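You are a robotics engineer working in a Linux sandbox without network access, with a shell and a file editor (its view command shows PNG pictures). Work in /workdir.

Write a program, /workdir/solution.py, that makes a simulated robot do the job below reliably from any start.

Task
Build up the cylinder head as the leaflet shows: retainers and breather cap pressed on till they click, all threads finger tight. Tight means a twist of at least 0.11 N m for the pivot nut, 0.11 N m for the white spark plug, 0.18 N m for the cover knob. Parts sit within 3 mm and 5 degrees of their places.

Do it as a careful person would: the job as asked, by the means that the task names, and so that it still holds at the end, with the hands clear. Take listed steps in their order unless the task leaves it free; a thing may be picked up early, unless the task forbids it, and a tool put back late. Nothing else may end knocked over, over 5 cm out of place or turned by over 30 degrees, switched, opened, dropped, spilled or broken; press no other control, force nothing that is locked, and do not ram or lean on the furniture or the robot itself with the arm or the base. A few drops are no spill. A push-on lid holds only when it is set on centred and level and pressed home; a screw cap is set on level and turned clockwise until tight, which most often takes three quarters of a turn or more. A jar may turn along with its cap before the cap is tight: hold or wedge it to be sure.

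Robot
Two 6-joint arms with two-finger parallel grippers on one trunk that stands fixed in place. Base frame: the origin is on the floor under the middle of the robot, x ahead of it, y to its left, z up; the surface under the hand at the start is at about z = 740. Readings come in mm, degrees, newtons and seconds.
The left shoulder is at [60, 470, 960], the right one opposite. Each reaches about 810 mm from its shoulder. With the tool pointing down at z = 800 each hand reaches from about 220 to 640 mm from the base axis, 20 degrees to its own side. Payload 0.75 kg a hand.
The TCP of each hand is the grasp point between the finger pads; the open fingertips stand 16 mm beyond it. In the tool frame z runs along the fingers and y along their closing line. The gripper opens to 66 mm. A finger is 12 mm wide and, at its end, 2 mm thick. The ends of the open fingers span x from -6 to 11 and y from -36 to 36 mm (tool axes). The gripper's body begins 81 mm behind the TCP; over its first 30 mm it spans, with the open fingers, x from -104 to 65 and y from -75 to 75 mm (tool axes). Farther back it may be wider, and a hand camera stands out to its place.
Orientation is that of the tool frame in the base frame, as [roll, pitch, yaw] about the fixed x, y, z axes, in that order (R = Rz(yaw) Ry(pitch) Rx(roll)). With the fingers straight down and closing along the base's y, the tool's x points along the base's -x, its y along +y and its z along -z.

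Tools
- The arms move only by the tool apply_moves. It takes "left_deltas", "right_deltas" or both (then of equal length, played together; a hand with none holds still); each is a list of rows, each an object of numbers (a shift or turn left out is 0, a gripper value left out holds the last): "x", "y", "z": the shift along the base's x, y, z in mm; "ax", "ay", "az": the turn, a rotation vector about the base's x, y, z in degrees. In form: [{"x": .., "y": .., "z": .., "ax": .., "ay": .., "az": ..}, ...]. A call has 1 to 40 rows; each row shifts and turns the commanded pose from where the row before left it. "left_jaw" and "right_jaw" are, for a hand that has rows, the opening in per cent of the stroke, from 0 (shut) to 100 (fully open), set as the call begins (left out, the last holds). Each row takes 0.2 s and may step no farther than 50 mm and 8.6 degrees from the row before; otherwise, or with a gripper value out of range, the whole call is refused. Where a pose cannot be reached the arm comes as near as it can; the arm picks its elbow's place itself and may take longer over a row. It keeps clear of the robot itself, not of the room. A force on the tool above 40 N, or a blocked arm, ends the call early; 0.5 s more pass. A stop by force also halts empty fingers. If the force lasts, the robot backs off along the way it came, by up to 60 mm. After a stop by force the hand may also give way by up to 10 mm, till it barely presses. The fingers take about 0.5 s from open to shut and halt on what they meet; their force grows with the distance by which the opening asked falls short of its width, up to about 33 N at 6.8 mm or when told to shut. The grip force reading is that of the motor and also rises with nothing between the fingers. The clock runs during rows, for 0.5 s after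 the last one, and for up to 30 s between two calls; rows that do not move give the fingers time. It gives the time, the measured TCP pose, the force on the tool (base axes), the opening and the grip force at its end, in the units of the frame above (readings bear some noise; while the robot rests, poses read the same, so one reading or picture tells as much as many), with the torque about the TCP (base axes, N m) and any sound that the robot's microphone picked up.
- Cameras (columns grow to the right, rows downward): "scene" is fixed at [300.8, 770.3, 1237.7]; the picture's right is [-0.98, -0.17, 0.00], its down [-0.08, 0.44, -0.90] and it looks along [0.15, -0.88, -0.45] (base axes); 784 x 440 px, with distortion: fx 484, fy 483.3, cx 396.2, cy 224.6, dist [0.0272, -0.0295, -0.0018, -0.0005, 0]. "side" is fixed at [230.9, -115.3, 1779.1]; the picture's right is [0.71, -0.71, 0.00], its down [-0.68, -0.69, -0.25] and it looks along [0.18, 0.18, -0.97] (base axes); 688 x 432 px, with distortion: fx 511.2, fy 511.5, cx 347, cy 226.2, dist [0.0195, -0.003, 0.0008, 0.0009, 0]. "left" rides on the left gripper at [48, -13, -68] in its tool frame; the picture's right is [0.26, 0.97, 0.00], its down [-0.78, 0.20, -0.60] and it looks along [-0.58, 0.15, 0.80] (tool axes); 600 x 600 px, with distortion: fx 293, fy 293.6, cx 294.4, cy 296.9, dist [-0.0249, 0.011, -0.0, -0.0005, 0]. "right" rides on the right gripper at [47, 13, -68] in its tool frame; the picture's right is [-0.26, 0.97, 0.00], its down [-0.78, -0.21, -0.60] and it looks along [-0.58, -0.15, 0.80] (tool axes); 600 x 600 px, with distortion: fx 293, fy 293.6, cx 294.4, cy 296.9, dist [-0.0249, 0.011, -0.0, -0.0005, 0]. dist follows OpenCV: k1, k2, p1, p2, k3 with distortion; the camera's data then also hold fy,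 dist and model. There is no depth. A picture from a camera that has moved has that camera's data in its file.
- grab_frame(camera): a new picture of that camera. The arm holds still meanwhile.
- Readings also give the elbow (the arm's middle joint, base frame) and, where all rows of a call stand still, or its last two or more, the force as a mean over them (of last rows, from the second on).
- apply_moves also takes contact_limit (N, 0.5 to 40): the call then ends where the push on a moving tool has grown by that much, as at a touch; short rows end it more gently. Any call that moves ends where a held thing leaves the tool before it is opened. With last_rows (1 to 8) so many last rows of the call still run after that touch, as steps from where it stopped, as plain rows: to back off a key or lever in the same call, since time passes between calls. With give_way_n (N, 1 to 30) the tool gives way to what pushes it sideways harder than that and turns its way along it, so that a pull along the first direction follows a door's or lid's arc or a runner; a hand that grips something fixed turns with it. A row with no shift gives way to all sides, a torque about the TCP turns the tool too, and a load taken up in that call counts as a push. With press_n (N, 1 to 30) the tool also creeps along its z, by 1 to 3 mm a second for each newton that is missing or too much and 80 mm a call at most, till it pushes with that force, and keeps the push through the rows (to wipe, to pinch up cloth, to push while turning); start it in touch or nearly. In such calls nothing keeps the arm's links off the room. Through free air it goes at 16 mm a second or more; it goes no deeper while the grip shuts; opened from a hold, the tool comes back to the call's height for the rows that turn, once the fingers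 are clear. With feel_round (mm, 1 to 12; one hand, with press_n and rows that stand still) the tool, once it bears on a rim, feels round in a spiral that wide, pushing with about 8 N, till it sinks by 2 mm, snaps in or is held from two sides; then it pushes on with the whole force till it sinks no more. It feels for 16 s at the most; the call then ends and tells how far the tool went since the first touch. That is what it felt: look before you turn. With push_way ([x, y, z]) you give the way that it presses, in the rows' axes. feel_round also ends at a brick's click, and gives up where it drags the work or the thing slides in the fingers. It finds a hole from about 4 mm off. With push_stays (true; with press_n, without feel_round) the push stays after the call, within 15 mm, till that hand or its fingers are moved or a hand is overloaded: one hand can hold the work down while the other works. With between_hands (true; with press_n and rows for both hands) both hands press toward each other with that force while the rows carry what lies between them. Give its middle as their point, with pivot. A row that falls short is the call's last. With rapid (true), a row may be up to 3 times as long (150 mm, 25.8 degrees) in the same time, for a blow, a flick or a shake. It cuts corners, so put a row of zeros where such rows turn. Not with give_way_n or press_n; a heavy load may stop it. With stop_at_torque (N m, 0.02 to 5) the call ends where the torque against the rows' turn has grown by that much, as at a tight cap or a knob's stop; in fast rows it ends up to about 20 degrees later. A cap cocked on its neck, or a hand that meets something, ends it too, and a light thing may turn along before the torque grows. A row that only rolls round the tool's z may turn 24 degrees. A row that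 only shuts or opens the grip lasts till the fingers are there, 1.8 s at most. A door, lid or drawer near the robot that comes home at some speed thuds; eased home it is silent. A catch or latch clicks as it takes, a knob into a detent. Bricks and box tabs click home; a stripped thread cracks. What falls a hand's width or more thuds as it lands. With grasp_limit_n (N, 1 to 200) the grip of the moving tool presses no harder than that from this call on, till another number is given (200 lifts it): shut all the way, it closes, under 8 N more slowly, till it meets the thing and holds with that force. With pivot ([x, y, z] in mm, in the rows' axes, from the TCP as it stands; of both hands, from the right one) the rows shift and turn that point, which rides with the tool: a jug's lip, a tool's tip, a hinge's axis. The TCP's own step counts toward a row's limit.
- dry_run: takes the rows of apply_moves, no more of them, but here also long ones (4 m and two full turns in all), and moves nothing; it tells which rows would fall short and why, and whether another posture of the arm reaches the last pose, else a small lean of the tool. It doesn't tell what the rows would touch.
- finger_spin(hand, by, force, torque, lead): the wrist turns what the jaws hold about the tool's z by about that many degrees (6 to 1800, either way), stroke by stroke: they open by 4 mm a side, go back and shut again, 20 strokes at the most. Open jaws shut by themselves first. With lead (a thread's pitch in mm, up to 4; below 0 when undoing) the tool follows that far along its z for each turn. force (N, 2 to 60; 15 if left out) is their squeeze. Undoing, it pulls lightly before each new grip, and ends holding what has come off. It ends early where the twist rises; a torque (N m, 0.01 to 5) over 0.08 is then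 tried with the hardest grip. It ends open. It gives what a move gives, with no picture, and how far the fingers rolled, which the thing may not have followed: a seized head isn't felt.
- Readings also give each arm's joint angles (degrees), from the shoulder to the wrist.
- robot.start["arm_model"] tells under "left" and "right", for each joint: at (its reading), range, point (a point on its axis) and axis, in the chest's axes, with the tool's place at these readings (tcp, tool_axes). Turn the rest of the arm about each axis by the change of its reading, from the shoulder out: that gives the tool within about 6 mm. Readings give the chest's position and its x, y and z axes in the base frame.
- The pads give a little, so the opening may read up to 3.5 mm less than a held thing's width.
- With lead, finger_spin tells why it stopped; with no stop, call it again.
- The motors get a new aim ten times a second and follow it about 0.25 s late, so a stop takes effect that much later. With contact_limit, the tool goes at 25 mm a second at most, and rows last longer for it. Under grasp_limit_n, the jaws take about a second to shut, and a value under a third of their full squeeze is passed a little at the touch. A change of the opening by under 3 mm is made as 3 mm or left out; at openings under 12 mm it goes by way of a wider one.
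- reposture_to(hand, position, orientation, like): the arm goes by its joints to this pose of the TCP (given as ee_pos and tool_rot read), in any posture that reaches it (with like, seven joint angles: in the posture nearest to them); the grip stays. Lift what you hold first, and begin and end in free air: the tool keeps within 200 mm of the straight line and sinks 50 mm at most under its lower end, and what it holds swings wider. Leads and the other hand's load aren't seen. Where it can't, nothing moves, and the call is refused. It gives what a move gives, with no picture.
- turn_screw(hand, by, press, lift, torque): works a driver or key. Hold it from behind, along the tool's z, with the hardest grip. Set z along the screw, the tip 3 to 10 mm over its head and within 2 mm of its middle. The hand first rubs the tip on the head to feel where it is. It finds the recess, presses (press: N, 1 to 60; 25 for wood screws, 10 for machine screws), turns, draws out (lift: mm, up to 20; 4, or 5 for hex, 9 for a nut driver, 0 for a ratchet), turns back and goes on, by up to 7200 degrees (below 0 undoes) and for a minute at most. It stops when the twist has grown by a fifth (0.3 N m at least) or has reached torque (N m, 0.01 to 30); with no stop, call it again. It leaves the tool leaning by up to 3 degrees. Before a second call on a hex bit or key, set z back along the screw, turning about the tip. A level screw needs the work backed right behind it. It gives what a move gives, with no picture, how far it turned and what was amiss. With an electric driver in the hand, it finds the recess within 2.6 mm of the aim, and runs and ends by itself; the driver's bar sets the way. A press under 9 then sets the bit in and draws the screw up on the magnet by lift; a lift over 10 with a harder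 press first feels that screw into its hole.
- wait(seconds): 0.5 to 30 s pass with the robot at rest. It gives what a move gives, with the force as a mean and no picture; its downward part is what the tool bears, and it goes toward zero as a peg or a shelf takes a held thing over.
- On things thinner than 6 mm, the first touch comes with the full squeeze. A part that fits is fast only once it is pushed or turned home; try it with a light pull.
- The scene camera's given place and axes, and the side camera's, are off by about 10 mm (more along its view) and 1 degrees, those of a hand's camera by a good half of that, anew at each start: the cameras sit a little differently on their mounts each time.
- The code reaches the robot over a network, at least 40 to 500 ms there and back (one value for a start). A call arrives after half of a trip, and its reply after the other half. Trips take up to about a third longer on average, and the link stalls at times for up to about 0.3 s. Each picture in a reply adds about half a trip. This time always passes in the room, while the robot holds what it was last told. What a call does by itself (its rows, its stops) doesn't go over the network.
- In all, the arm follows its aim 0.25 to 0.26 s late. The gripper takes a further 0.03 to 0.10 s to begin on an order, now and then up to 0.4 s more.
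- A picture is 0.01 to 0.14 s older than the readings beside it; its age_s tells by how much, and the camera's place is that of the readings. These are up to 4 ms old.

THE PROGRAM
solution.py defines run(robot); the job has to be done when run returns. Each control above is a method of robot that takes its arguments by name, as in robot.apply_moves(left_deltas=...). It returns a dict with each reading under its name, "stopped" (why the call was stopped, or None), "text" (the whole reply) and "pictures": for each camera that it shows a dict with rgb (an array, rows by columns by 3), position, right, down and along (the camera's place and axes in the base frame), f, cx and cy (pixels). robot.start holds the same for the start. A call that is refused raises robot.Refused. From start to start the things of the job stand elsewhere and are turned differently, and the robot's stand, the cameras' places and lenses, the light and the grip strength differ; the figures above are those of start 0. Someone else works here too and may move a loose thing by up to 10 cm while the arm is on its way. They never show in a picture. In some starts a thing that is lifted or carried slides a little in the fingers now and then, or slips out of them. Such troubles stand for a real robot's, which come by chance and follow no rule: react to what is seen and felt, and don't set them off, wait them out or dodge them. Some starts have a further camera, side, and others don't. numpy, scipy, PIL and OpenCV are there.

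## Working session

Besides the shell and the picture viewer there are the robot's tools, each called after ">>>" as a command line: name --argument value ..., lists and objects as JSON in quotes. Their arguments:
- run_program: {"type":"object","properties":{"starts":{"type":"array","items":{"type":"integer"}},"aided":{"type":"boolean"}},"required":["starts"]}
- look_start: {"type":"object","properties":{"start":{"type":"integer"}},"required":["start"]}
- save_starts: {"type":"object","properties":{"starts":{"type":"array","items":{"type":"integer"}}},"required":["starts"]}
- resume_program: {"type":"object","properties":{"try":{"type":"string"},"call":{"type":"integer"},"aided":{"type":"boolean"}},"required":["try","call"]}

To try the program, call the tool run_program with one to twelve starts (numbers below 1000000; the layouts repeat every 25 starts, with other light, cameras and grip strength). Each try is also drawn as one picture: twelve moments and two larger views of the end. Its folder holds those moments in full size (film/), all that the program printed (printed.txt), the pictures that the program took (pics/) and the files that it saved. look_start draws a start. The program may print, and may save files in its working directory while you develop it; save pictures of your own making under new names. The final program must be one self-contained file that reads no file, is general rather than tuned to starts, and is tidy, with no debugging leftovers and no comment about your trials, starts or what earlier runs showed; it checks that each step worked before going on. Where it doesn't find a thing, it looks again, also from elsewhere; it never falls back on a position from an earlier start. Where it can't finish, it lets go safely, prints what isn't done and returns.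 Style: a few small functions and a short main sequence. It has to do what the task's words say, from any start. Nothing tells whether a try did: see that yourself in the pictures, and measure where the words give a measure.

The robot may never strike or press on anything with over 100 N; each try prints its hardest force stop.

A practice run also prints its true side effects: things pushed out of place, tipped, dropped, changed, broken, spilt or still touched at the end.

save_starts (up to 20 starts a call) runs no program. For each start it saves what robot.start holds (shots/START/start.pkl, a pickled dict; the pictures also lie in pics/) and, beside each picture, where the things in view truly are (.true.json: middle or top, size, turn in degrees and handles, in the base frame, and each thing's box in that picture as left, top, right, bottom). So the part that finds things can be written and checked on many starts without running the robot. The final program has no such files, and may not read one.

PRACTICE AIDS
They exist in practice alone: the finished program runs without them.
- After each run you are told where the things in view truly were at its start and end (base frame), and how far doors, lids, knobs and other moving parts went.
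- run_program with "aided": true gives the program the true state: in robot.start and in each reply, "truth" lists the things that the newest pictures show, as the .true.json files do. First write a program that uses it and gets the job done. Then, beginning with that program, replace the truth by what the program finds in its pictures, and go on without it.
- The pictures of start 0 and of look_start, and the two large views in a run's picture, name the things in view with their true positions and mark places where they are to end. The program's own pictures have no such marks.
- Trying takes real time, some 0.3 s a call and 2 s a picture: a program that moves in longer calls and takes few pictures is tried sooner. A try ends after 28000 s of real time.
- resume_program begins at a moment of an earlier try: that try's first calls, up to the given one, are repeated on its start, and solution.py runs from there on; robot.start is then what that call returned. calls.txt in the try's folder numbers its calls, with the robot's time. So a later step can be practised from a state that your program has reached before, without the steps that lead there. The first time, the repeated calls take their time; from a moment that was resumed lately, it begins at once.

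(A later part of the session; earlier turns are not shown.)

```bash
cd /workdir; cat src/arm.py
```

```text
from find import *

# ---------------------------------------------------------------- moving and looking

SLACK = np.array([0.22, 0.6, 0.42, 0.08, 0.05, 0.17])
STIFFNESS = np.array([43, 265, 227, 10, 37, 10])
JOG = np.array([0, 0, 0, 0, 0, 3])  # a brief roll makes the arm take up the smallest of steps
PAD = np.array([3.5, 0, 10])


class Setback(Exception):
    """A step went otherwise than planned."""


def sag(q):
    return np.array([0, -norm(forward(q)[:2, 3]) / 445, -0.6 * np.sin(np.radians(q[1] + q[2])), 0, 0, 0])


def slab(profile, half_width):
    return np.array([(x, y, z) for x, z in profile for y in (-half_width, half_width)], float)


HOUSING = Shape([slab([(-19, -81), (19, -81), (-19, -106), (19, -106)], 76),
                 slab([(19, -84), (54, -81), (65, -92), (54, -103), (19, -100)], 26),
                 slab([(-32, -100), (32, -100), (-32, -225), (32, -225)], 32),
                 slab([(-32, -122), (-102, -104), (-120, -132), (-32, -160)], 27)], step=9)
BODY = np.vstack([HOUSING.corners, HOUSING.rows[:, :3], HOUSING.skin[HOUSING.skin[:, 5] > -0.5, :3]])
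FINGER_RINGS = np.array([fingers(0, length)[0][4:] for length in (0, 0.15, 0.3, 0.5, 0.75, 1, 1.3, 1.6, 1.9, 2.2)])
FINGER = np.vstack([*FINGER_RINGS, *(FINGER_RINGS + np.roll(FINGER_RINGS, 1, 1)) / 2])


def finger_points(gap):
    """Points all over both fingers, tips first, for one gap or for each of several."""
    one = FINGER + np.multiply.outer(gap, [Y / 2])
    return np.stack([one, one * (1, -1, 1)], -2).reshape(*np.shape(gap), -1, 3)


def away(tool):
    """The steepest way up that passes between the fingers."""
    return unit(Z - tool[2, 1] * tool[:3, 1])


def raised(q, rise):
    """Joints with the wrist that much higher, and drawn in where the reach ends."""
    tool = forward(q)
    wrist = tool[:3, 3] - HAND * tool[:3, 2] + rise * Z
    out = norm(wrist[:2])
    wrist[:2] *= min(out - 0.25 * rise, np.sqrt(max(590 ** 2 - wrist[2] ** 2, 0))) / out
    high = inverse(pose(wrist + HAND * tool[:3, 2], tool[:3, :3]))
    return np.r_[high[:3], q[3], np.clip(q[4] + (q - high)[1:3].sum() * (abs(q[3]) < 45), *LIMITS[4]), q[5]]


def rows_needed(first, last):
    """How many even steps of the joints keep each step of the tool within a row's limits."""
    marks = [forward(q) for q in np.linspace(first, last, 7)]
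    ways = [inv(a) @ b for a, b in zip(marks, marks[1:])]
    return max(np.abs(last - first).sum() / 14, *(6 * max(norm(way[:3, 3]) / 38, norm(turn_vector(way)) / 6.8) for way in ways))


class Arm:
    """One arm and its camera. Poses are in the work frame; `hold` is that of the held part in the tool's."""

    def __init__(self, robot, side):
        self.robot, self.side, start = robot, side, robot.start
        self.shoulder = np.round(np.add(start["chest position"], start["arm_model"][side]["point"][1]))
        self.held, self.parked, self.clicks, self.whim = None, False, 0, np.zeros(6)
        self.read(start)
        self.aim, self.bias, self.command = self.q, np.zeros(6), None
        self.mount = inv(pose(self.shoulder) @ forward(self.q)) @ Picture(start["pictures"][side]).pose

    def set_out(self, work, scene):
        self.scene, self.cal = scene, Calibration(pose(-self.shoulder) @ work, self.mount)
        self.anchor()
        self.look(fit_fingers=True)

    def read(self, reply):
        roll, pitch, yaw = reply[self.side + "_tool_rot"]
        q = inverse(pose(reply[self.side + "_ee_pos"] - self.shoulder, turn(yaw * Z) @ turn(pitch * Y) @ turn(roll * X)))
        told = np.array(reply[self.side + "_joint angles"])[[0, 1, 3, 4, 5, 6]]
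        told = told * ((-1, 1, 1, -1, 1, -1) if self.side == "left" else 1)
        self.q = told if np.abs(q - told).max() > 0.5 else q
        self.gap, self.reply = reply[self.side + "_finger_gap"], reply
        self.listen(reply)

    def listen(self, reply):
        heard = str(reply.get("heard"))
        self.clicks += heard.count("snap") + heard.count("click") - heard.count("pop")

    @property
    def tool(self):
        return self.cal.tool(self.q)

    @property
    def load(self):
        """The pose of the held part."""
        return self.tool @ self.hold

    def joints(self, tools):
        """The readings at which the tool truly has these poses."""
        return inverse(inv(self.cal.base()) @ tools) - self.cal.offset()

    def call(self, name, **arguments):
        try:
            self.read(getattr(self.robot, name)(**arguments))
        except self.robot.Refused as refusal:
            raise Setback(str(refusal)) from None
        return self.reply["stopped"]

    def anchor(self):
        """Moves are relative to a commanded pose that no reading shows; this sets it to a known one."""
        self.aim, self.command = self.q, forward(self.q + sag(self.q) + self.bias)
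        turns = Rotation.from_matrix(self.command[:3, :3]).as_euler("xyz", degrees=True)
        self.call("reposture_to", hand=self.side, position=list(self.command[:3, 3] + self.shoulder),
                  orientation=list(turns), like=self.reply[self.side + "_joint angles"])

    def move(self, path, pace=1.0, pause=0, rest=1, jaw=None, push=np.zeros(6), learn=0.4, **options):
        """Run through joint targets, leading each joint by its friction's slack, and at last by `push`.

        The share `learn` of what the joints then fall short is put down to sag and not to a touch.
        """
        start, here, aims = self.q, self.q, [self.aim]
        for n, q in enumerate(path):
            q = q + push * (n == len(path) - 1)
            first, last = aims[-1], q + np.sign(q - here) * (np.abs(q - here) > 0.04) * SLACK
            count = int(rows_needed(first, last) / pace) + 1
            aims += [first + (last - first) * (k + 1) / count for k in range(count)]
            here = q
        if len(path) and np.abs(aims[-1] - aims[-2]).max() < 2 and learn:
            aims.insert(-1, aims[-1] + JOG)
        poses = [self.command] + [forward(q + sag(q) + self.bias) for q in aims[1:]]
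        steps = [np.r_[(b - a)[:3, 3], turn_vector(b @ inv(a))] for a, b in zip(poses, poses[1:])]
        rows = [{}] * pause + [dict(zip(("x", "y", "z", "ax", "ay", "az"), map(float, row))) for row in steps] + [{}] * rest
        if jaw is not None:
            options[self.side + "_jaw"] = float(np.clip(100 * jaw / STROKE, 0, 100))
        if pace > 1:
            options["rapid"] = True
        for k in range(0, len(rows), 40):
            if stop := self.call("apply_moves", **{self.side + "_deltas": rows[k:k + 40]}, **options):
                self.anchor()
                raise Setback(stop)
        self.aim, self.command = aims[-1], poses[-1]
        stirred = np.where(np.abs(self.q - start) > 0.05, 1, 0.5)
        self.bias = np.clip(self.bias + learn * stirred * np.clip(here - self.q, -1, 1), -1, 1)

    def grip(self, gap):
        self.move([], rest=3, jaw=gap, learn=0)

    def relax(self):
        """Stop pressing on whatever the hand touches."""
        if (np.abs(self.aim - self.q) - SLACK).max() > 0.3:
            self.move([self.q], learn=0)

    def lean_on(self, force, point):
        """How far each joint must be aimed beyond its place for a point of the tool to push with this force."""
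        here = apply(self.tool, point)
        levers = [(apply(self.cal.tool(self.q + np.degrees(1e-3) * e), point) - here) for e in np.eye(6)]
        return np.degrees(np.array(levers) @ force / STIFFNESS)

    def steer(self, goal, point=PAD, leeway=1.0):
        """Joint targets that bring a point of the tool to its place, sparing the large, sticky joints."""
        def miss(q):
            tool = self.cal.tool(q)
            return np.r_[apply(tool, point) - apply(goal, point), turn_vector(tool @ inv(goal))] / (0.2, 0.2, leeway / 2, 0.6, 0.6, 0.6)

        exact, options = self.through([goal], point)[0], []
        rate = np.transpose([(miss(exact + 0.1 * e) - miss(exact)) * 10 for e in np.eye(6)])
        for large in itertools.product((False, True), repeat=3):
            free = np.r_[large, True, True, True]
            q = np.where(free, exact, self.q)
            q[free] -= np.linalg.solve(rate[:, free].T @ rate[:, free] + np.eye(free.sum()) / 4, rate[:, free].T @ rate @ (q - exact))
            options.append((norm(rate @ (q - exact)) ** 2 + free @ (5, 2, 8, 0, 0, 0), q))
        return min(options, key=lambda option: option[0])[1]

    def through(self, tools, point=PAD):
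        """Joint targets for these poses; where a joint ends or would swing round, the tool leans a little about the point."""
        def miss(q):
            now = self.cal.tool(q)
            return np.r_[apply(now - tool, point), turn_vector(now @ inv(tool)), (q - path[-1]) / 25]

        path = [self.q.clip(*LIMITS.T)]
        for tool, q in zip(tools, self.joints(np.array(tools))):
            if not allowed(q) or np.abs(q - path[-1]).max() > 50:
                q = least_squares(miss, path[-1], bounds=LIMITS.T, max_nfev=30).x
                if norm(miss(q)[:6]) > 6:
                    raise Setback("a pose is out of reach")
            path.append(q)
        return np.array(path[1:])

    def line(self, goal):
        """Joint targets along the straight way to a pose."""
        start = self.tool
        shift, spin = (goal - start)[:3, 3], turn_vector(goal @ inv(start))
        count = int(max(norm(shift) / 20, norm(spin) / 6)) + 1
        return self.through([pose(start[:3, 3] + t * shift, turn(t * spin) @ start[:3, :3]) for t in np.arange(1, count + 1) / count])

    def reach(self, goal, point=PAD, leeway=1.0, **options):
        """Go straight to a pose, with care for where that point of the tool ends."""
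        self.move([*self.line(goal)[:-1], self.steer(goal, point, leeway)], **options)

    def rise(self, height):
        """Up from the work, making sure that the hand does get there."""
        goal = lifted(self.tool, height, Z if self.held else away(self.tool))
        for _ in range(3):
            self.move(self.line(goal) if allowed(self.joints(goal)) else [raised(self.q, height)], learn=0)
            if (goal - self.tool)[2, 3] < 8:
                return
        raise Setback("the hand does not come free")

    def travel(self, goal, jaw=None):
        """Go to joint angles by the lowest way that keeps clear of the room."""
        points = np.vstack([BODY, finger_points(round(self.gap)), finger_points(round(jaw or self.gap))])
        if self.held:
            points = np.vstack([points, apply(self.hold, self.held.kind.hull)])
        solids = self.scene.obstacles(self.held)

        def room(q):
            return depth_outside(solids, apply(self.cal.tool(q), points)).min()

        if room(self.q) < 5:
            self.rise(40)
        need = max(1, min(22, room(self.q) - 3, room(goal) - 3))
        for up, down in sorted(itertools.product((0, 40, 80, 130, 190, 260), repeat=2), key=sum):
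            path = [raised(self.q, up)] * (up > 0) + [raised(goal, down)] * (down > 0) + [goal]
            legs = zip([self.q] + path, path)
            if all(room(a + t * (b - a)) > need for a, b in legs for t in np.linspace(0, 1, int(np.abs(b - a).max() / 2) + 2)):
                return self.move(path, jaw=jaw, rest=2, learn=0.2)
        raise Setback("there is no free way")

    def park(self):
        self.travel(np.array([-10 * np.sign(self.shoulder[1]), -25, 125, 0, 70, 0]))
        self.parked = True

    def snap(self):
        reply = self.robot.grab_frame(camera=self.side)
        picture = Picture(reply["pictures"][self.side])
        self.listen(reply)
        q = inverse(pose(-self.shoulder) @ picture.pose @ inv(self.mount))
        if np.abs(q - self.q).max() < 2:
            self.q = q
        self.cal.travel(self.q)
        return picture

    def look(self, part=None, fit_fingers=False):
        """A picture for seeing that part; its pose is fitted to the fixtures in it."""
        picture, cal = self.snap(), self.cal
        if fit_fingers:
            cal.learn(picture, finger_outline(self.gap), lambda s: inv(cal.seat(s)), 0.82)
        hand = [faces(finger) for finger in fingers(self.gap, 2.2, 0.5)]
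        load = moved(self.held.kind.shape.solids, self.hold) if self.held else []
        others = moved(self.scene.part_solids(self.held), inv(self.tool))
        picture.blind = moved(hand + load + others, inv(cal.seat()))
        cal.loosen(0.1)
        picture.share = cal.learn(picture, self.scene.fixtures, lambda s: inv(cal.tool(self.q, s) @ cal.seat(s)))
        if picture.share is not None and picture.share < 0.5:
            before = cal.spread
            cal.loosen(8)
            picture.share = cal.learn(picture, self.scene.fixtures, lambda s: inv(cal.tool(self.q, s) @ cal.seat(s)), 0.72)
            cal.spread = cal.spread if picture.share > 0.72 else before
        picture.pose, picture.fingers = self.tool @ cal.seat(), moved(hand, self.tool)
        self.scene.screen(picture, part)
        note("look", self, picture, part)  # dev
        return picture
```

```bash
cd /workdir; cat src/plan.py
```

```text
from arm import *

# ---------------------------------------------------------------- choosing grips

HOVER, STEEPEST = 50, 56
AWKWARD = 50    # cost of a grasp from which it is worth moving the board
ASTRAY = 43     # how far from its place the board may be left
# The tool's pose in the part's frame as the fingers come, and when they have squared the part up.
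Grasp = namedtuple("Grasp", "tool hold width gap fee")
Ends = namedtuple("Ends", "poses fees lift lean final")     # where a part may be let go
Plan = namedtuple("Plan", "cost arm start grasp ends", defaults=(np.inf, None, None, None, None))


def leaning(frame, lean, spot=PAD):
    """The tool pointing down a frame's z, with a spot of it at the origin; a positive lean lowers the camera."""
    return frame @ pose(rotation=turn(-lean * Y) @ DOWN) @ pose(-spot)


def spun(frame, count=24):
    """A pose turned step by step clockwise round its z."""
    return np.array([frame @ pose(rotation=turn(-360 * k / count * Z)) for k in range(count)])


def span(kind, tools, margin):
    """How wide the fingers must be, at each of these poses in the part's frame, to keep a margin from it."""
    skin = kind.shape.skin[:, :3]
    x, y, z = apply_each(inv(tools), np.vstack([skin[::1 + len(skin) // 700], kind.hull])).transpose(2, 0, 1)
    back = (15 - z).clip(0)
    swept = (z < 15 + margin) & (x > -1.3 - 0.36 * back - margin) & (x < 8.4 + 0.19 * back + margin) & (np.abs(y) < 45)
    return 2 * (np.where(swept, np.abs(y) - 0.1 * back, 0).max(1) + margin)


@cache
def grasps(kind, askew=False):
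    """The ways to take a part in which both fingers bite, and touch it only where they should; as one Grasp of arrays."""
    leans = np.array([leaning(np.eye(4), lean, PAD + back * Z) for back in (0, 2.2, 4.5) for lean in range(-180, 180, 9)])
    slants = (0, 10, -10, 20, -20, 32, -32, 46, -46, 60, -60)
    skews = list(itertools.product(slants[:5], [0], slants) if kind.turns < 3 else itertools.product(slants, [0], [0]))
    found = []
    for grip in kind.grips:
        holds = grip.frame @ leans
        snug = np.flatnonzero(span(kind, holds, 0) < grip.width + 4)
        pads = np.array([[(x, side * (grip.width / 2 - 3), z) for x in (0, 3.5, 7) for z in (13.8, 11)] for side in (1, -1)])
        for skew in skews if askew else skews[:1]:
            tools = grip.frame @ pose(rotation=turn(skew)) @ leans[snug]
            bite = np.max([depth_outside(kind.shape.solids, apply_each(tools, pad)).min(1) for pad in pads], 0)
            gaps, fee = span(kind, tools, 1.5).clip(grip.width + 3), grip.fee + 50 * np.tanh(norm(skew) / 45) ** 2 + abs(skew[0]) / 3
            for k, more in itertools.product(np.flatnonzero((bite < 0.3) & (gaps < STROKE - 4)), (9, 4)):
                found.append((tools[k], holds[snug[k]], grip.width, min(gaps[k] + more, STROKE), fee + snug[k] // 40))
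    return Grasp(*map(np.array, zip(*found)))


def strain(arm, tools, lift=HOVER, lean=STEEPEST):
    """How awkward each pose is for the arm, which must be able to rise from it and may lean that far."""
    costs, tilt = np.full(len(tools), np.inf), angle(tools[:, :3, 2], -Z)
    k = np.flatnonzero((tilt < lean + 0.5) & (norm(tools[:, :3, 3] - HAND * tools[:, :3, 2] - arm.cal.base()[:3, 3], axis=1) < 620))
    if len(k):
        q, high = arm.joints(np.vstack([tools[k], lifted(tools[k], lift)])).reshape(2, -1, 6)
        free = allowed(q, 5) & allowed(high, 3) & (np.abs(q - high).max(1) < 50)
        k, q, elbow = k[free], q[free], np.minimum(q, high + 6)[free, 2]
        overhead = angle(tools[k, :3, :3] @ (PAD - arm.mount[:3, 3]), -Z)
        costs[k] = (np.maximum(50 - elbow, 0) / 12) ** 2 + (q[:, 3] / 70) ** 2 + (26 / q[:, 4]) ** 4 + (q[:, 5] / 130) ** 4
        costs[k] += (tilt[k] / 22) ** 2 + 3 * np.exp(-(overhead / 15) ** 2) + np.abs(q - arm.q).sum(1) / 150 + 6 * np.sin(q @ arm.whim) ** 2
    return costs


def cramp(relief, tools, gaps):
    """How near the hand comes to things on its way down to each of these poses."""
    points, ways = apply_each(tools, finger_points(gaps)), unit(Z - tools[:, 2, 1:2] * tools[:, :3, 1])[:, None]
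    body, touch = relief.room(apply_each(tools, BODY)), relief.room(points)
    finger = np.min([relief.room(points + height * ways) for height in (6, 15, 40)], 0)
    cost = 40 / body.clip(1) ** 1.4 + 8 / finger.clip(0.5) + 20 * (0.4 - touch).clip(0)
    return np.where((body >= 3) & (touch >= -1.5) & (finger >= 0) & (points[..., 2] > floor_height(points)).all(1), cost, np.inf)


def cheapest(arm, relief, tools, gap, fees=0, lift=HOVER, lean=STEEPEST, limit=np.inf):
    """The cost and the number of the best of these poses of the tool, if that is under the limit."""
    costs, best = fees + strain(arm, tools, lift, lean), (limit, None)
    for batch in np.array_split(np.argsort(costs), range(20, len(costs), 200)):
        batch = batch[costs[batch] + 1.5 < best[0]]
        if not len(batch):
            break
        best = min(best, *zip(costs[batch] + cramp(relief, tools[batch], gap), batch), key=lambda found: found[0])
    return best if best[1] is not None else (np.inf, None)


def giving(arm, relief, ends, hold, width, limit=np.inf):
    return cheapest(arm, relief, ends.poses @ hold, width + 5, ends.fees, ends.lift, ends.lean, limit)


def takings(arm, relief, part, grasp):
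    """The cost, the part's pose and the grasp's number for each way in which the arm can take it, the cheap ones first."""
    starts, count = part.kind.alike(part.pose), len(grasp.fee)
    tools = (starts[:, None] @ grasp.tool).reshape(-1, 4, 4)
    costs, ready = strain(arm, tools) + np.tile(grasp.fee, len(starts)), []
    order = np.argsort(costs)[:np.isfinite(costs).sum()]
    for n in range(0, len(order), 400):
        batch, bound = order[n:n + 400], costs[order[n + 400]] + 1.5 if n + 400 < len(order) else np.inf
        ready = sorted([*ready, *zip(costs[batch] + cramp(relief, tools[batch], grasp.gap[batch % count]), batch)])
        yield from ((cost, starts[k // count], k % count) for cost, k in ready if cost < bound)
        ready = [(cost, k) for cost, k in ready if bound <= cost < np.inf]


def goal_ends(part):
    """The poses from which a part settles into its place."""
    kind = part.kind
    seats = spun(part.goal, 24 if kind.turns > 2 else kind.turns)
    poses = np.vstack([lifted(seats, kind.loose + drop) for drop in kind.drops])
    fees = np.repeat(np.subtract(kind.drops, kind.drops[0]), len(seats)) * 2.0
    return Ends(poses, fees, kind.clear + 15 - kind.loose - kind.drops[0], kind.lean, True)


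def free_spots(arms, relief, kind):
    """A few bare spots of the board: those that suit both arms, and those that suit each."""
    spots = np.mgrid[-160:101:10, -335:336:10, 0:1].reshape(3, -1).T * 1.0
    taken = relief.tops[1].reshape(relief.SIZE) > 0.5
    room = cv2.distanceTransform(np.uint8(~taken), cv2.DIST_L2, 5)[tuple(relief.cells(spots).T)] * relief.CELL
    free = (room > kind.breadth / 2 + 20) & (np.abs(spots[:, :2] - BOARD_MIDDLE) < np.divide(BOARD_SIZE, 2) - 15 - kind.size / 6).all(1)
    spots, crowding = spots[free, :2], np.maximum(kind.size / 2 + 35 - room[free], 0)
    reach = [np.abs(norm(spots - arm.cal.base()[:2, 3], axis=1) - 430) + 2 * crowding for arm in arms]
    chosen = []
    for cost, count in zip([np.max(reach, 0), *reach], (4, 6, 8)):
        for spot in spots[np.argsort(cost)]:
            if len(chosen) < count and all(norm(spot - other) > 50 for other in chosen):
                chosen.append(spot)
    return chosen


def aside_ends(arms, scene, part):
    """The poses in which a part may be set aside, each with the cost of bringing it from there to its place."""
    kind, relief, goal = part.kind, scene.relief(part), goal_ends(part)
    rests = [rest for rest in kind.rests if angle(rest[:, 2], Z) < 130 and (rest is kind.rests[0] or angle(part.pose[:3, 2], Z) > 55)]
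    stands = [(spot, turn(yaw * Z), rest) for spot in free_spots(arms, relief, kind) for yaw in range(0, 360, 30) for rest in rests]
    stands = [(spot, yaw, rest) for spot, yaw, rest in stands
              if relief.room(apply_each(lifted(resting(kind, spot[None], (yaw @ rest)[None])[0], 9), kind.hull)) >= 4.5]
    if not stands:
        raise Setback("there is no free spot on the board")
    spots, yaws, rests = map(np.array, zip(*stands))

    def poses(tilt):
        frames = resting(kind, spots, yaws @ turn(tilt * X) @ rests)[0]
        return (frames[:, None] @ kind.alike(np.eye(4))).reshape(-1, 4, 4)

    settled, onward, plain = poses(0), 100 + angle(rests[:, :, 2], Z), grasps(kind)
    for arm, (_, hold, width, gap, fee) in itertools.product(arms, list(zip(*plain))[::2]):
        cost = fee + giving(arm, relief, goal, hold, width)[0]
        if cost < np.inf:
            tools = settled @ hold
            low = apply_each(tools, np.vstack([finger_points(gap)[:8], HOUSING.corners - 5 * Z]))[..., 2].min(1) < 0.3
            onward = np.minimum(onward, cost + np.where(low, np.inf, strain(arm, tools)).reshape(len(spots), -1).min(1))
    tilts = np.unique(np.array([-1, -0.5, 0, 0.5, 1]) * kind.topple)
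    fees = [np.repeat(onward, len(settled) // len(spots)) + abs(tilt) / 4 for tilt in tilts]
    return Ends(np.vstack([poses(tilt) for tilt in tilts]), np.concatenate(fees) + 14, 45, STEEPEST, False)


def plain_ends(arm, scene):
    """The poses of the held part with the hand upright over a bare spot, as low as it can go."""
    kind = arm.held.kind
    height = np.vstack([finger_points(arm.gap), apply(arm.hold, kind.hull)])[:, 2].max() + 1.5
    tools = [spun(pose((*spot, height))) @ pose(rotation=DOWN) for spot in free_spots([arm], scene.relief(arm.held), kind)]
    return Ends(np.reshape(tools, (-1, 4, 4)) @ arm.hold, 0, 45, STEEPEST, False)


def transfer(arms, scene, part, ends, grasp, best=Plan()):
    """The best plan for taking the part to one of the ends."""
    before, after = scene.relief(), scene.relief(part)
    for arm in arms:
        tried = set()
        for cost, start, k in takings(arm, before, part, grasp):
            if cost + ends.fees.min() + 1.5 >= best.cost or len(tried) > 150:
                break
            if grasp.hold[k].tobytes() not in tried:
                tried.add(grasp.hold[k].tobytes())
                cost += giving(arm, after, ends, grasp.hold[k], grasp.width[k], best.cost - cost)[0]
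                best = Plan(cost, arm, start, Grasp(*[column[k] for column in grasp]), ends) if cost < best.cost else best
    return best


def choose(arms, scene, part):
    """Straight to its place if that goes well, or else by way of a spot on the board."""
    plan = transfer(arms, scene, part, goal_ends(part), grasps(part.kind))
    if plan.cost > 32:
        plan = transfer(arms, scene, part, goal_ends(part), grasps(part.kind, True), plan)
        with suppress(Setback):
            plan = transfer(arms, scene, part, aside_ends(arms, scene, part), grasps(part.kind, True), plan)
    if plan.arm is None:
        scene.refute(part)
        raise Setback("no hand can take the " + part.kind.name)
    return plan


def approach(arms, relief, tools, gap, fees=0):
    """The better arm for these poses of the tool, and its best one."""
    cost, k, arm = min(((*cheapest(arm, relief, tools, gap, fees, lift=40), arm) for arm in arms), key=lambda found: found[0])
    return (arm, tools[k]) if cost < np.inf else (None, None)


def vantage(arms, scene, point, distance):
    """An arm and a pose from which its camera has a good view of a point, past the fingers."""
    spot = apply(arms[0].mount, distance * unit((0, -0.36, 1))) * (1, 0, 1)
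    tools = np.vstack([leaning(spun(pose(point), 18), lean, spot) for lean in (0, 12, 24, 36)])
    eyes = apply_each(tools, arms[0].mount[None, :3, 3])[:, 0]
    hidden = np.any([behind(solid, point + 12 * Z, eyes) for solid in scene.obstacles()], 0)
    return approach(arms, scene.relief(), tools, STROKE, 20 * hidden)


def stroke(arms, scene, part):
    """An arm, and poses of its tool in the part's frame that turn it clockwise as far as goes well."""
    (_, height, width), relief, options = part.kind.thread, scene.relief(part), [(np.inf, None, None)]
    for arm, lean in itertools.product(arms, range(0, 37, 6)):
        tools = leaning(spun(pose(height * Z)), lean)
        placed = pose(part.goal[:3, 3], part.pose[:3, :3]) @ tools
        costs, q = strain(arm, placed, 40) + cramp(relief, placed, 1.16 * width + 7) + lean / 6, arm.joints(placed)
        for first, count in itertools.product(range(24), (4, 8, 12, 16)):
            span = (first + np.arange(count + 1)) % 24
            if np.abs(np.diff(q[span], axis=0)).max() < 40:
                options.append((costs[span].mean() + 40 / count, arm, tools[span]))
    cost, arm, tools = min(options, key=lambda option: option[0])
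    if arm is None:
        raise Setback("no hand can turn the " + part.kind.name)
    return arm, tools


def hardship(arms, scene, part, shift=np.zeros(3)):
    """The cost of taking a part when its turn comes, were the board shifted by that much."""
    arms, scene, n = [copy.copy(arm) for arm in arms], copy.copy(scene), scene.parts.index(part)
    scene.parts = [copy.copy(other) for other in scene.parts]
    for earlier in scene.parts[:n]:
        earlier.pose = earlier.goal
    scene.follow(pose(shift))
    for arm in arms:
        arm.cal = copy.copy(arm.cal)
        arm.cal.follow(pose(shift))
    relief, cost = scene.relief(), 4 * AWKWARD
    for askew, arm in itertools.product((False, True), arms):
        if cost > AWKWARD / 2:
            cost = min(cost, next(takings(arm, relief, scene.parts[n], grasps(part.kind, askew)), [cost])[0])
    return cost


def handle(arm, scene, way):
    """The cost and pose of the hand's best hold on the head for drawing it that way, the width there, and the tight part it holds, if any."""
    rockers, nuts = ([part for part in scene.parts if part.kind is kind] for kind in (ROCKER, NUT))
    spots = [(nut.goal[:3, 3] + (0.5 + 6 * rocker.placed) * Z, 8, None) for rocker, nut in zip(rockers, nuts) if not nut.placed]
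    tight = [part for part in scene.parts if part.kind.thread and part.done]
    spots = spots or [((part.goal @ part.kind.grips[0].frame)[:3, 3], part.kind.grips[0].width, part) for part in tight[-1:]]
    skews, relief, options = np.arange(-30, 31, 10), scene.relief(), [(np.inf, None, None, None)]
    for spot, width, part in spots:
        tools = np.array([leaning(pose(spot, turn((bearing(way) + side + skew) * Z)), lean)
                          for skew in skews for side in (90, -90) for lean in range(-45, 46, 9)])
        cost, k = cheapest(arm, relief, tools, width + 14, np.repeat((skews / 10) ** 2, len(tools) // len(skews)), lift=40)
        options += [(cost, tools[k], width, part)] if k is not None else []
    return min(options, key=lambda option: option[0])


def best_draw(arms, scene, parts):
    """An arm and a shift of the board by which these parts get easier to take, or the board nearer its place; None if none helps.

    An arm is strong enough only toward its shoulder and away from it.
    """
    options = [(0, None, np.zeros(3))]
    for arm, swing in itertools.product(arms, (0, 15, -15)):
        way = turn(swing * Z) @ unit((arm.cal.base()[:3, 3] - 18 * X) * (1, 1, 0))
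        fee = 5 + abs(swing) / 5 + handle(arm, scene, way)[0] / 3
        for shift in np.outer((28, 40, 60, 85, 110, -25, -45, -65), way):
            board, stray = plate(BOARD_SIZE, 0, 0, BOARD_MIDDLE) + shift, shift - scene.home[:3, 3]
            if stray[0] < 5 and stray[1] > -32 and norm(stray) < 115 and depth_outside([faces(scene.deck)], board).min() > -15:
                options.append((fee, arm, shift))
    best = np.inf, None, None
    for fee, arm, shift in options:
        stray = norm(shift - scene.home[:3, 3])
        fee += stray / 8 + 50 * (stray > ASTRAY)
        if fee + 8 * len(parts) < best[0] and (cost := fee + sum(hardship(arms, scene, part, shift) for part in parts)) < best[0]:
            best = cost, arm, shift
    return best[1:]
```

```bash
cd /workdir; cat src/job.py
```

```text
from plan import *

# ---------------------------------------------------------------- the job

SURVEY = [(x, side * y, 0) for side in (1, -1) for x, y in ((-100, 90), (-100, 290), (110, 290), (125, 110))] + [(135, 0, 0)]
PECKS = [(0, 0)] * 3 + [(1.4, 0), (-1.4, 0), (0, 1.3), (0, -1.3), (2.7, 0), (-2.7, 0)]   # along and across the line of sight
FINGER_EDGE = np.array([8.4, 0, 15])
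GRIP_PLAY = np.array([1, 0.25, 1, 0.8, 2.5, 1.5])     # mm and degrees; y is along the closing line, z is up
GRIP_SLIP = np.array([2, 0.6, 5, 4, 12, 7])
TIGHT = 0.2     # N m
PATIENCE = 10   # setbacks with one part


class Team:
    """Both arms, of which one works while the other is parked, and what they know of the scene."""

    def __init__(self, robot):
        self.arms = [Arm(robot, side) for side in ("left", "right")]
        self.robot, self.active, self.scene = robot, self.arms[0], None
        self.chance = np.random.default_rng(0)

    def set_out(self):
        pictures = self.robot.start["pictures"]
        for attempt in range(3):
            work = find_board([Picture(data) for data in pictures.values()])
            if work is not None:
                deck = prism(plate((500, 1500), 0, -250, (-110, 0)), -120) + self.active.shoulder * (1, 0, 1)
                self.scene = Scene(apply(inv(work), deck))
                for arm in self.arms:
                    arm.set_out(work, self.scene)
                return
            for arm in self.arms:
                arm.call("apply_moves", **{arm.side + "_deltas": [{"y": 30 * np.sign(arm.shoulder[1]), "z": 20}] * 2})
            pictures = {name: self.robot.grab_frame(camera=name)["pictures"][name] for name in pictures}
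        raise Setback("the board is not to be seen")

    def use(self, arm):
        for other in self.arms:
            if other is not arm and not other.parked:
                other.park()
        if arm.parked:
            arm.cal.loosen(2)
        arm.parked, self.active = False, arm
        return arm

    def vary(self, amount):
        """Give the arms other preferences, so that a new attempt goes another way."""
        for arm in self.arms:
            arm.whim = amount * self.chance.normal(size=6) / 60

    def view(self, points, distance=270):
        stations = [vantage(self.arms, self.scene, np.array(point, float), distance) for point in points]
        pictures = []
        for arm, tool in sorted(stations, key=lambda station: station[0] is not self.active):
            if arm:
                self.use(arm).travel(arm.joints(tool), jaw=STROKE)
                pictures.append(arm.look(fit_fingers=True))
        return [picture for picture in pictures if picture.share is None or picture.share > 0.5]


def survey(team):
    pictures = team.view(SURVEY)
    team.scene.place_leaflet(pictures)
    team.scene.locate([part for part in team.scene.parts if not part.perched], pictures)
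    note("survey", team)  # dev


def search(team, part):
    """Look at its seat or holder if it was lost there, round where it was last seen, and then everywhere."""
    middle = part.last_seen
    for perch in [part.seat(), part.holder] * (middle is not None):
        if perch is not None and norm((middle - perch[:3, 3])[:2]) < 25 and team.view([apply(perch, part.kind.middle)], 160):
            with suppress(Setback):
                inspect(team.active, part, perch)
    if middle is not None and part.pose is None:
        pictures = team.view(middle * (1, 1, 0) + ring(60, 0, sides=3), 220)
        team.scene.locate([other for other in team.scene.parts if other.pose is None], pictures, middle[:2], (150, 150), least=0.1)
        note("search", team, part)  # dev
    if part.pose is None:
        part.last_seen = None
        survey(team)
    if part.pose is None:
        raise Setback("the " + part.kind.name + " is not to be seen")


def close_in(team, part):
    """Bring a hand over the part, see it from close by, and settle how to take it."""
    scene = team.scene
    for _ in range(4):
        plan = choose(team.arms, scene, part)
        note("plan", part, plan)  # dev
        arm, tool = plan.arm, plan.start @ plan.grasp.tool
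        hover = lifted(tool, HOVER, away(tool))
        wide = cramp(scene.relief(), hover[None], STROKE)[0] < 2.5
        team.use(arm).travel(arm.joints(hover), jaw=STROKE if wide else plan.grasp.gap)
        if not scene.confirm(part, arm.look(part)):
            raise Setback("the " + part.kind.name + " is not where it was")
        note("confirm", part)  # dev
        start = part.kind.nearest(part.pose, plan.start)
        now = start @ plan.grasp.tool
        way = inv(tool) @ now
        if norm(way[:3, 3]) < 12 and norm(turn_vector(way)) < 15 and cheapest(arm, scene.relief(), now[None], plan.grasp.gap)[0] < plan.cost + 8:
            return plan._replace(start=start)
    raise Setback("it is unclear how the " + part.kind.name + " lies")


def gauge(arm, afresh=False):
    """Look at how the held part sits in the fingers; gives the share of its edges that were found."""
    picture, up, across = arm.look(arm.held), away(arm.tool), arm.tool[:3, 1]
    axes, spread = pose(apply(arm.tool, PAD), np.c_[np.cross(across, up), across, up]), GRIP_PLAY * (1 if afresh else 0.4)
    frame, share, slid = track(arm.held.kind, arm.tool @ arm.grasp, picture, spread, GRIP_SLIP, arm.share, axes)
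    arm.hold = inv(arm.tool) @ frame
    if afresh or slid:
        arm.grasp, arm.share = arm.hold, share
    note("gauge", arm, share, slid)  # dev
    return share


def take(part, plan):
    arm, grasp, part.pose = plan.arm, plan.grasp, plan.start
    tool, height = part.pose @ grasp.tool, 18
    arm.move(arm.line(lifted(tool, height, away(tool))), jaw=grasp.gap)
    for _ in range(5):
        part.pose, share = refit(part.kind, part.pose, [arm.look(part)], (1.5, 1.5, 0.1, 1, 1, 3))
        tool = part.pose @ grasp.tool
        miss = apply(lifted(tool, height, away(tool)) - arm.tool, PAD)
        note("near", part, share, miss)  # dev
        if share < 0.3:
            raise Setback("the " + part.kind.name + " is not under the hand")
        if not height and norm(miss[:2]) < 1.6 and abs(miss[2]) < 1.3:
            break
        height *= norm(miss[:2]) > (grasp.gap - grasp.width) / 4
        arm.move([arm.steer(lifted(tool, height, away(tool)))])
    arm.grip(0)
    if abs(arm.gap + 1 - grasp.width) > 3.5:
        raise Setback("the fingers did not close on the " + part.kind.name)
    arm.grasp = arm.hold = pose((inv(arm.tool) @ tool)[:3, 3] * (1, 0, 1)) @ inv(grasp.hold)
    arm.held, arm.share, clearance = part, 0.75, max(40, part.kind.clear) if part.perched else 40
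    part.perched = False
    arm.rise(clearance)
    if gauge(arm, afresh=True) < 0.35:
        raise Setback("the " + part.kind.name + " does not show in the fingers")


def best_end(arm, ends):
    """Where to let the part go, as it now sits in the fingers."""
    _, k = giving(arm, arm.scene.relief(arm.held), ends, inv(arm.hold), arm.gap)
    if k is None:
        raise Setback("the " + arm.held.kind.name + " can't be put there as it is held")
    return ends.poses[k]


def align(arm, target, within):
    """Steer the held part to a pose under the camera's eye, but not down against what stops it."""
    for n, patience in enumerate(np.linspace(1, 1.5, 6)):
        shift, spin = (target - arm.load)[:3, 3], turn_vector(target @ inv(arm.load))
        if max(norm(shift[:2]) / within, abs(shift[2]) / 2.2, norm(spin / (1.6, 1.6, 2.2))) < patience:
            return
        if n > 1 and shift[2] < -2.5:
            target = lifted(target, 2 - shift[2])
        arm.reach(target @ inv(arm.hold), arm.hold[:3, 3], 2)
        gauge(arm)


def lower(arm, target, force=0):
    """Go down with the held part, and push if asked to; gives how far it stays short."""
    tool, tip = pose((target - arm.load)[:3, 3]) @ arm.tool, arm.hold[:3, 3]
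    arm.reach(tool, tip, 2, pace=0.3, push=arm.lean_on(-force * Z, tip), learn=0)
    gauge(arm)
    return (arm.load - target)[2, 3]


def let_go(arm, opening):
    arm.relax()
    arm.held.pose = arm.load
    arm.grip(max(arm.gap + opening, 13))
    arm.held = None
    arm.rise(45)


def set_aside(arm, ends):
    part, end = arm.held, best_end(arm, ends)
    arm.travel(arm.joints(lifted(end, 45) @ inv(arm.hold)))
    gauge(arm)
    align(arm, lifted(end, 8), 4)
    lower(arm, lifted(end, -1))
    let_go(arm, 14)
    note("aside", part)  # dev


def bites(arm):
    """Give the held nut a short turn under a light push; tells whether it then stands a pull."""
    arm.relax()
    push, path = arm.lean_on(-4 * Z, PAD), arm.through([about(arm.load[:3, 3], -degrees * Z) @ arm.tool for degrees in (15, 30, 45)])
    arm.move(path + push, learn=0)
    arm.relax()
    before = arm.tool
    arm.move([arm.q], pace=0.5, push=arm.lean_on(7 * Z, PAD), learn=0)
    note("bites", arm, apply(arm.tool - before, PAD))  # dev
    return apply(arm.tool - before, PAD)[2] < 2.5


def enters(arm, seat):
    """Lower the held part on to its seat; gives the pose in which it was caught, or None if it went in."""
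    kind, clicks = arm.held.kind, arm.clicks
    depth, rest = kind.ledge - kind.loose, lifted(seat, kind.loose)
    lower(arm, lifted(rest, max(depth - 8, -1.5)))
    if depth > 5 and (arm.load - seat)[2, 3] > kind.ledge - 4:
        return arm.load
    if kind is NUT:
        caught = arm.load
        return None if norm((caught - seat)[:2, 3]) < 2 and bites(arm) else caught
    short = lower(arm, rest, 3)
    seated = short < 4 if depth > 5 else short < 1.6 and norm((arm.load - arm.held.goal)[:2, 3]) < 2.2
    return None if seated or arm.clicks > clicks else arm.load


def insert(arm, ends):
    """Bring the held part into its place; where it catches, lift it and try a little to one side."""
    kind = arm.held.kind
    if kind is NUT:
        ends = ends._replace(fees=np.roll(strain(arm, ends.poses @ inv(arm.hold)), -3).clip(0, 60))    # room for its first turn
    end = best_end(arm, ends)
    seat = pose(arm.held.goal[:3, 3], end[:3, :3])
    arm.travel(arm.joints(lifted(seat, kind.clear + 15) @ inv(arm.hold)))
    gauge(arm)
    if kind.clear > kind.ledge + 5:
        align(arm, lifted(seat, kind.clear), 1.8)
    entry = max(kind.ledge, (end - seat)[2, 3]) + 3.5
    for along, across in PECKS:
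        sight = unit((arm.load - arm.tool @ arm.cal.seat())[:3, 3])
        shift = pose(along * unit(sight * (1, 1, 0)) + across * unit(np.cross(Z, sight)))
        align(arm, shift @ lifted(seat, entry), 0.7)
        caught = enters(arm, shift @ seat) if kind is not GASKET else None if lower(arm, end) < 4 else arm.load
        if caught is None:
            return lifted(seat, kind.loose)
        note("caught", arm, caught[:3, 3])  # dev
        error = (caught - seat)[2, 3] - kind.ledge      # the camera judges distance poorly; the ledge's height tells it
        if abs(error) < 4 and kind.size < 100:
            arm.grasp = inv(arm.tool) @ pose(-sight * error * sight[2] / (sight[2] ** 2 + 0.06)) @ arm.tool @ arm.grasp
        arm.rise(max(entry + 3 - (arm.load - seat)[2, 3], 1))
        gauge(arm, afresh=True)
    raise Setback("the " + kind.name + " does not go in")


def inspect(arm, part, expected):
    """Check from above that a part that was let go sits where it should."""
    kind, picture = part.kind, arm.look(part)
    frame, share, _ = track(kind, expected, picture, (0.4, 0.4, 2, 1, 1, 2), (4, 4, 6, 8, 8, 10), 0.7)
    shift, spin = (frame - part.seat())[:3, 3], turn_vector(frame @ inv(expected))[:2 + (kind.turns < 3)]
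    part.pose, part.perched, seen = frame, True, arm.scene.shows(part, picture, frame, share)
    part.placed = seen and norm(shift[:2]) < 2.6 and abs(shift[2]) < 3.5 and norm(spin) < 4.5
    note("inspect", part, share)  # dev
    if not seen:
        part.lose()
    if not part.placed:
        raise Setback("the " + kind.name + " does not sit right")
    if kind.turns > 2:
        part.pose = expected
    part.done = not kind.thread and not kind.click
    if kind is COVER:
        arm.scene.take_in(part)


def carry(team, part):
    plan = close_in(team, part)
    arm = plan.arm
    take(part, plan)
    if not plan.ends.final:
        return set_aside(arm, plan.ends)
    clicks = arm.clicks
    seat = insert(arm, plan.ends)
    let_go(arm, 6)
    inspect(arm, part, seat)
    part.done |= bool(part.kind.click) and arm.clicks > clicks


def guide(arm, tool, point, within):
    """Steer a point of the empty hand to its place under the camera's eye."""
    for patience in np.linspace(1, 1.5, 5):
        arm.look()
        miss = apply(tool - arm.tool, point)
        if max(norm(miss[:2]) / within, abs(miss[2]) / 2) < patience:
            return
        arm.move([arm.steer(tool, point, 1.5)])


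def press(team, part):
    """Push on the middle of the part with the fingers' edge, harder and harder till it clicks."""
    height, gap = part.kind.click
    tools = np.vstack([leaning(spun(lifted(part.pose, height)), lean, FINGER_EDGE) for lean in range(9, 50, 8)])
    arm, tool = approach(team.arms, team.scene.relief(part), tools, gap)
    if arm is None:
        raise Setback("no hand can press the " + part.kind.name)
    team.use(arm).travel(arm.joints(lifted(tool, 40)), jaw=gap)
    guide(arm, lifted(tool, 4), FINGER_EDGE, 0.8)
    arm.move([arm.steer(tool, FINGER_EDGE)], push=arm.lean_on(-2 * Z, FINGER_EDGE), learn=0)
    touch, clicks = arm.q, arm.clicks
    for force in (12, 17, 22, 27, 33):
        arm.move([touch], pace=0.3, push=arm.lean_on(-force * Z, FINGER_EDGE), learn=0)
        note("press", arm, force)  # dev
        part.done = arm.clicks > clicks
        if part.done:
            part.pose = pose(part.goal[:3, 3], part.pose[:3, :3])
            break
    arm.relax()
    arm.rise(40)
    if not part.done:
        raise Setback("the " + part.kind.name + " does not click")


def twist(arm, tools, gap, pace):
    """One stroke with the fingers shut and back with them open; tells in which of its steps the torque stopped it."""
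    path, stop = arm.through(tools), None
    try:
        arm.move(path[1:], pace, pause=3, rest=0, jaw=0, learn=0, stop_at_torque=TIGHT)
    except Setback as setback:
        if "torque" not in str(setback):
            raise
        stop = np.abs(path - arm.q).sum(1).argmin()
    note("twist", arm, stop)  # dev
    arm.move(path[stop::-1], 2.5, pause=3, jaw=gap, learn=0.2)
    return stop


def tighten(team, part):
    """Turn the part down its thread, stroke by stroke, till the torque stops two strokes running."""
    (pitch, _, width), kind = part.kind.thread, part.kind
    arm, tools = stroke(team.arms, team.scene, part)
    gap, step, stop = 1.16 * width + 7, pitch * (len(tools) - 1) / 24, None
    note("stroke", arm, part, tools)  # dev
    team.use(arm).travel(arm.joints(lifted(part.pose @ tools[0], 40)), jaw=gap)
    guide(arm, lifted(part.pose @ tools[0], 16), PAD, 2)
    guide(arm, part.pose @ tools[0], PAD, 1.6)
    for _ in range(int((kind.loose + 3) / step) + 2):
        snug = stop is not None
        part.pose = lifted(part.pose, -min(step, (part.pose - part.goal)[2, 3]))
        stop = twist(arm, part.pose @ tools, gap, 1 if snug else 2.5)
        if snug and stop is not None and stop < 6:
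            break
        arm.cal.loosen(0.3)
        arm.look()
    arm.move(arm.through(part.pose @ tools[1:4]), pause=3, jaw=0, learn=0)    # a stop springs back a little
    note("snug", arm, part)  # dev
    arm.grip(gap)
    arm.rise(40)
    frame, share = refit(kind, part.pose, [arm.look(part)], (0.3, 0.3, 2.5, 0.5, 0.5, 20))
    part.done = abs((frame - part.goal)[2, 3]) < 2.5
    note("tight", arm, part, frame, share)  # dev
    if not part.done:
        part.pose, part.placed = frame, stop is not None or (frame - part.goal)[2, 3] < 0.7 * kind.loose
        raise Setback("the " + kind.name + " does not run down its thread")


def draw_board(team, arm, shift):
    """Take hold of the head and slide the board over the table."""
    _, tool, width, tight = handle(arm, team.scene, shift)
    team.use(arm).travel(arm.joints(lifted(tool, 40)), jaw=width + 14)
    guide(arm, lifted(tool, 16), PAD, 2)
    guide(arm, tool, PAD, 1.6)
    arm.grip(0)
    start, base, push = arm.tool, arm.cal.base(), np.zeros(6)
    count = int(norm(shift) / 25) + 1
    with suppress(Setback):
        for q in arm.through([pose(shift * min(k / count, 1)) @ start for k in range(1, count + 5)]):
            arm.move([q], pace=0.25, push=push, learn=0)
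            push = (push + 0.6 * (q - arm.q)).clip(-2.5, 2.5)
            note("draw", arm, apply(arm.tool - start, PAD))  # dev
            if arm.gap < 3 or (apply(arm.tool - start, PAD) - shift) @ unit(shift) > -4:
                break
    arm.relax()
    arm.cal.follow(pose(apply(arm.tool - start, PAD) * (1, 1, 0) * (arm.gap > 3)))
    arm.cal.loosen(6)
    arm.grip(width + 14)
    arm.rise(45)
    arm.look()
    motion = base @ inv(arm.cal.base())
    note("drawn", motion[:3, 3], bearing(motion[:, 0]))  # dev
    team.scene.follow(motion)
    for other in team.arms:
        if other is not arm:
            other.cal.follow(motion)
    if tight:
        tight.done = False
    if motion[:3, 3] @ unit(shift) < 5:
        raise Setback("the board does not come along")
    survey(team)


def make_room(team, parts):
    """Move the board where one of these parts is out of easy reach, or back where it has strayed; tells whether it did."""
    scene = team.scene
    costs = {part: hardship(team.arms, scene, part) for part in parts if part.pose is not None and not part.perched}
    if max(costs.values(), default=0) < AWKWARD and norm(scene.home[:2, 3]) < ASTRAY:
        return False
    for part, cost in costs.items():
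        part.awkward |= cost > AWKWARD / 2
    arm, shift = best_draw(team.arms, scene, [part for part in scene.parts if part.awkward and part.pose is not None and not part.perched])
    note("room", [round(cost) for cost in costs.values()], arm and arm.side, shift)  # dev
    if arm:
        draw_board(team, arm, shift)
    return arm is not None


def put_down(team, neatly):
    """Get rid of what the hand still holds after a setback, without letting it fall."""
    arm, part = team.active, team.active.held
    arm.grip(0)
    part.pose, seat = arm.load, part.kind.nearest(part.seat(), arm.load)
    if arm.gap < 2.5:
        arm.held = None
        return part.lose()
    if norm((part.pose - seat)[:3, 3]) < 3:
        let_go(arm, 6)
        return inspect(arm, part, seat)
    if norm((part.pose - seat)[:2, 3]) < 15:
        arm.rise(max(part.kind.clear + 5 - (part.pose - part.goal)[2, 3], 1))
    set_aside(arm, aside_ends([arm], team.scene, part) if neatly else plain_ends(arm, team.scene))


def recover(arm):
    """Stop pressing, and let go of anything that the hand isn't carrying."""
    with suppress(Setback):
        arm.relax()
        if not arm.held and arm.reply[arm.side + "_gripper_force"] > 5:
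            arm.grip(arm.gap + 8)
        arm.anchor()
    arm.cal.loosen(3)


def advance(team, part, neatly):
    """Take the next step with a part, from whatever state it is in."""
    if team.active.held:
        put_down(team, neatly)
    elif part.pose is None:
        search(team, part)
    elif make_room(team, [part]):
        return
    elif not part.placed:
        carry(team, part)
    elif part.kind.click:
        press(team, part)
    else:
        tighten(team, part)


def build(team):
    """Work through the parts in their order. One that is in its place but won't go home is left so; one that isn't ends the work."""
    steps, setbacks, failed = Counter(), Counter(), False
    while True:
        part = next((part for part in team.scene.parts if not part.done and not (part.placed and setbacks[part] > PATIENCE)), None)
        spent = setbacks[part] - PATIENCE - 3 * bool(team.active.held)
        if part is None or spent > 0 or steps[part] > 4 * PATIENCE:
            return
        note("step", team, part)  # dev
        steps[part] += 1
        carrying = team.active.held
        try:
            advance(team, part, not failed)
            failed = False
        except Setback as setback:
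            print(f"{part.kind.name}: {setback}")
            note("setback", team, part, setback)  # dev
            setbacks[part], failed = setbacks[part] + 1, bool(carrying)
            recover(team.active)
        team.vary(setbacks[part] > 1 and not part.done)


def run(robot):
    team = Team(robot)
    try:
        team.set_out()
        survey(team)
        with suppress(Setback):
            make_room(team, team.scene.parts)
        build(team)
        team.active.park()
    except Setback as setback:
        print(setback)
    left = [part.kind.name for part in (team.scene.parts if team.scene else parts_list()) if not part.done]
    print("Not done: " + ", ".join(left) if left else "The head is built up.")
```

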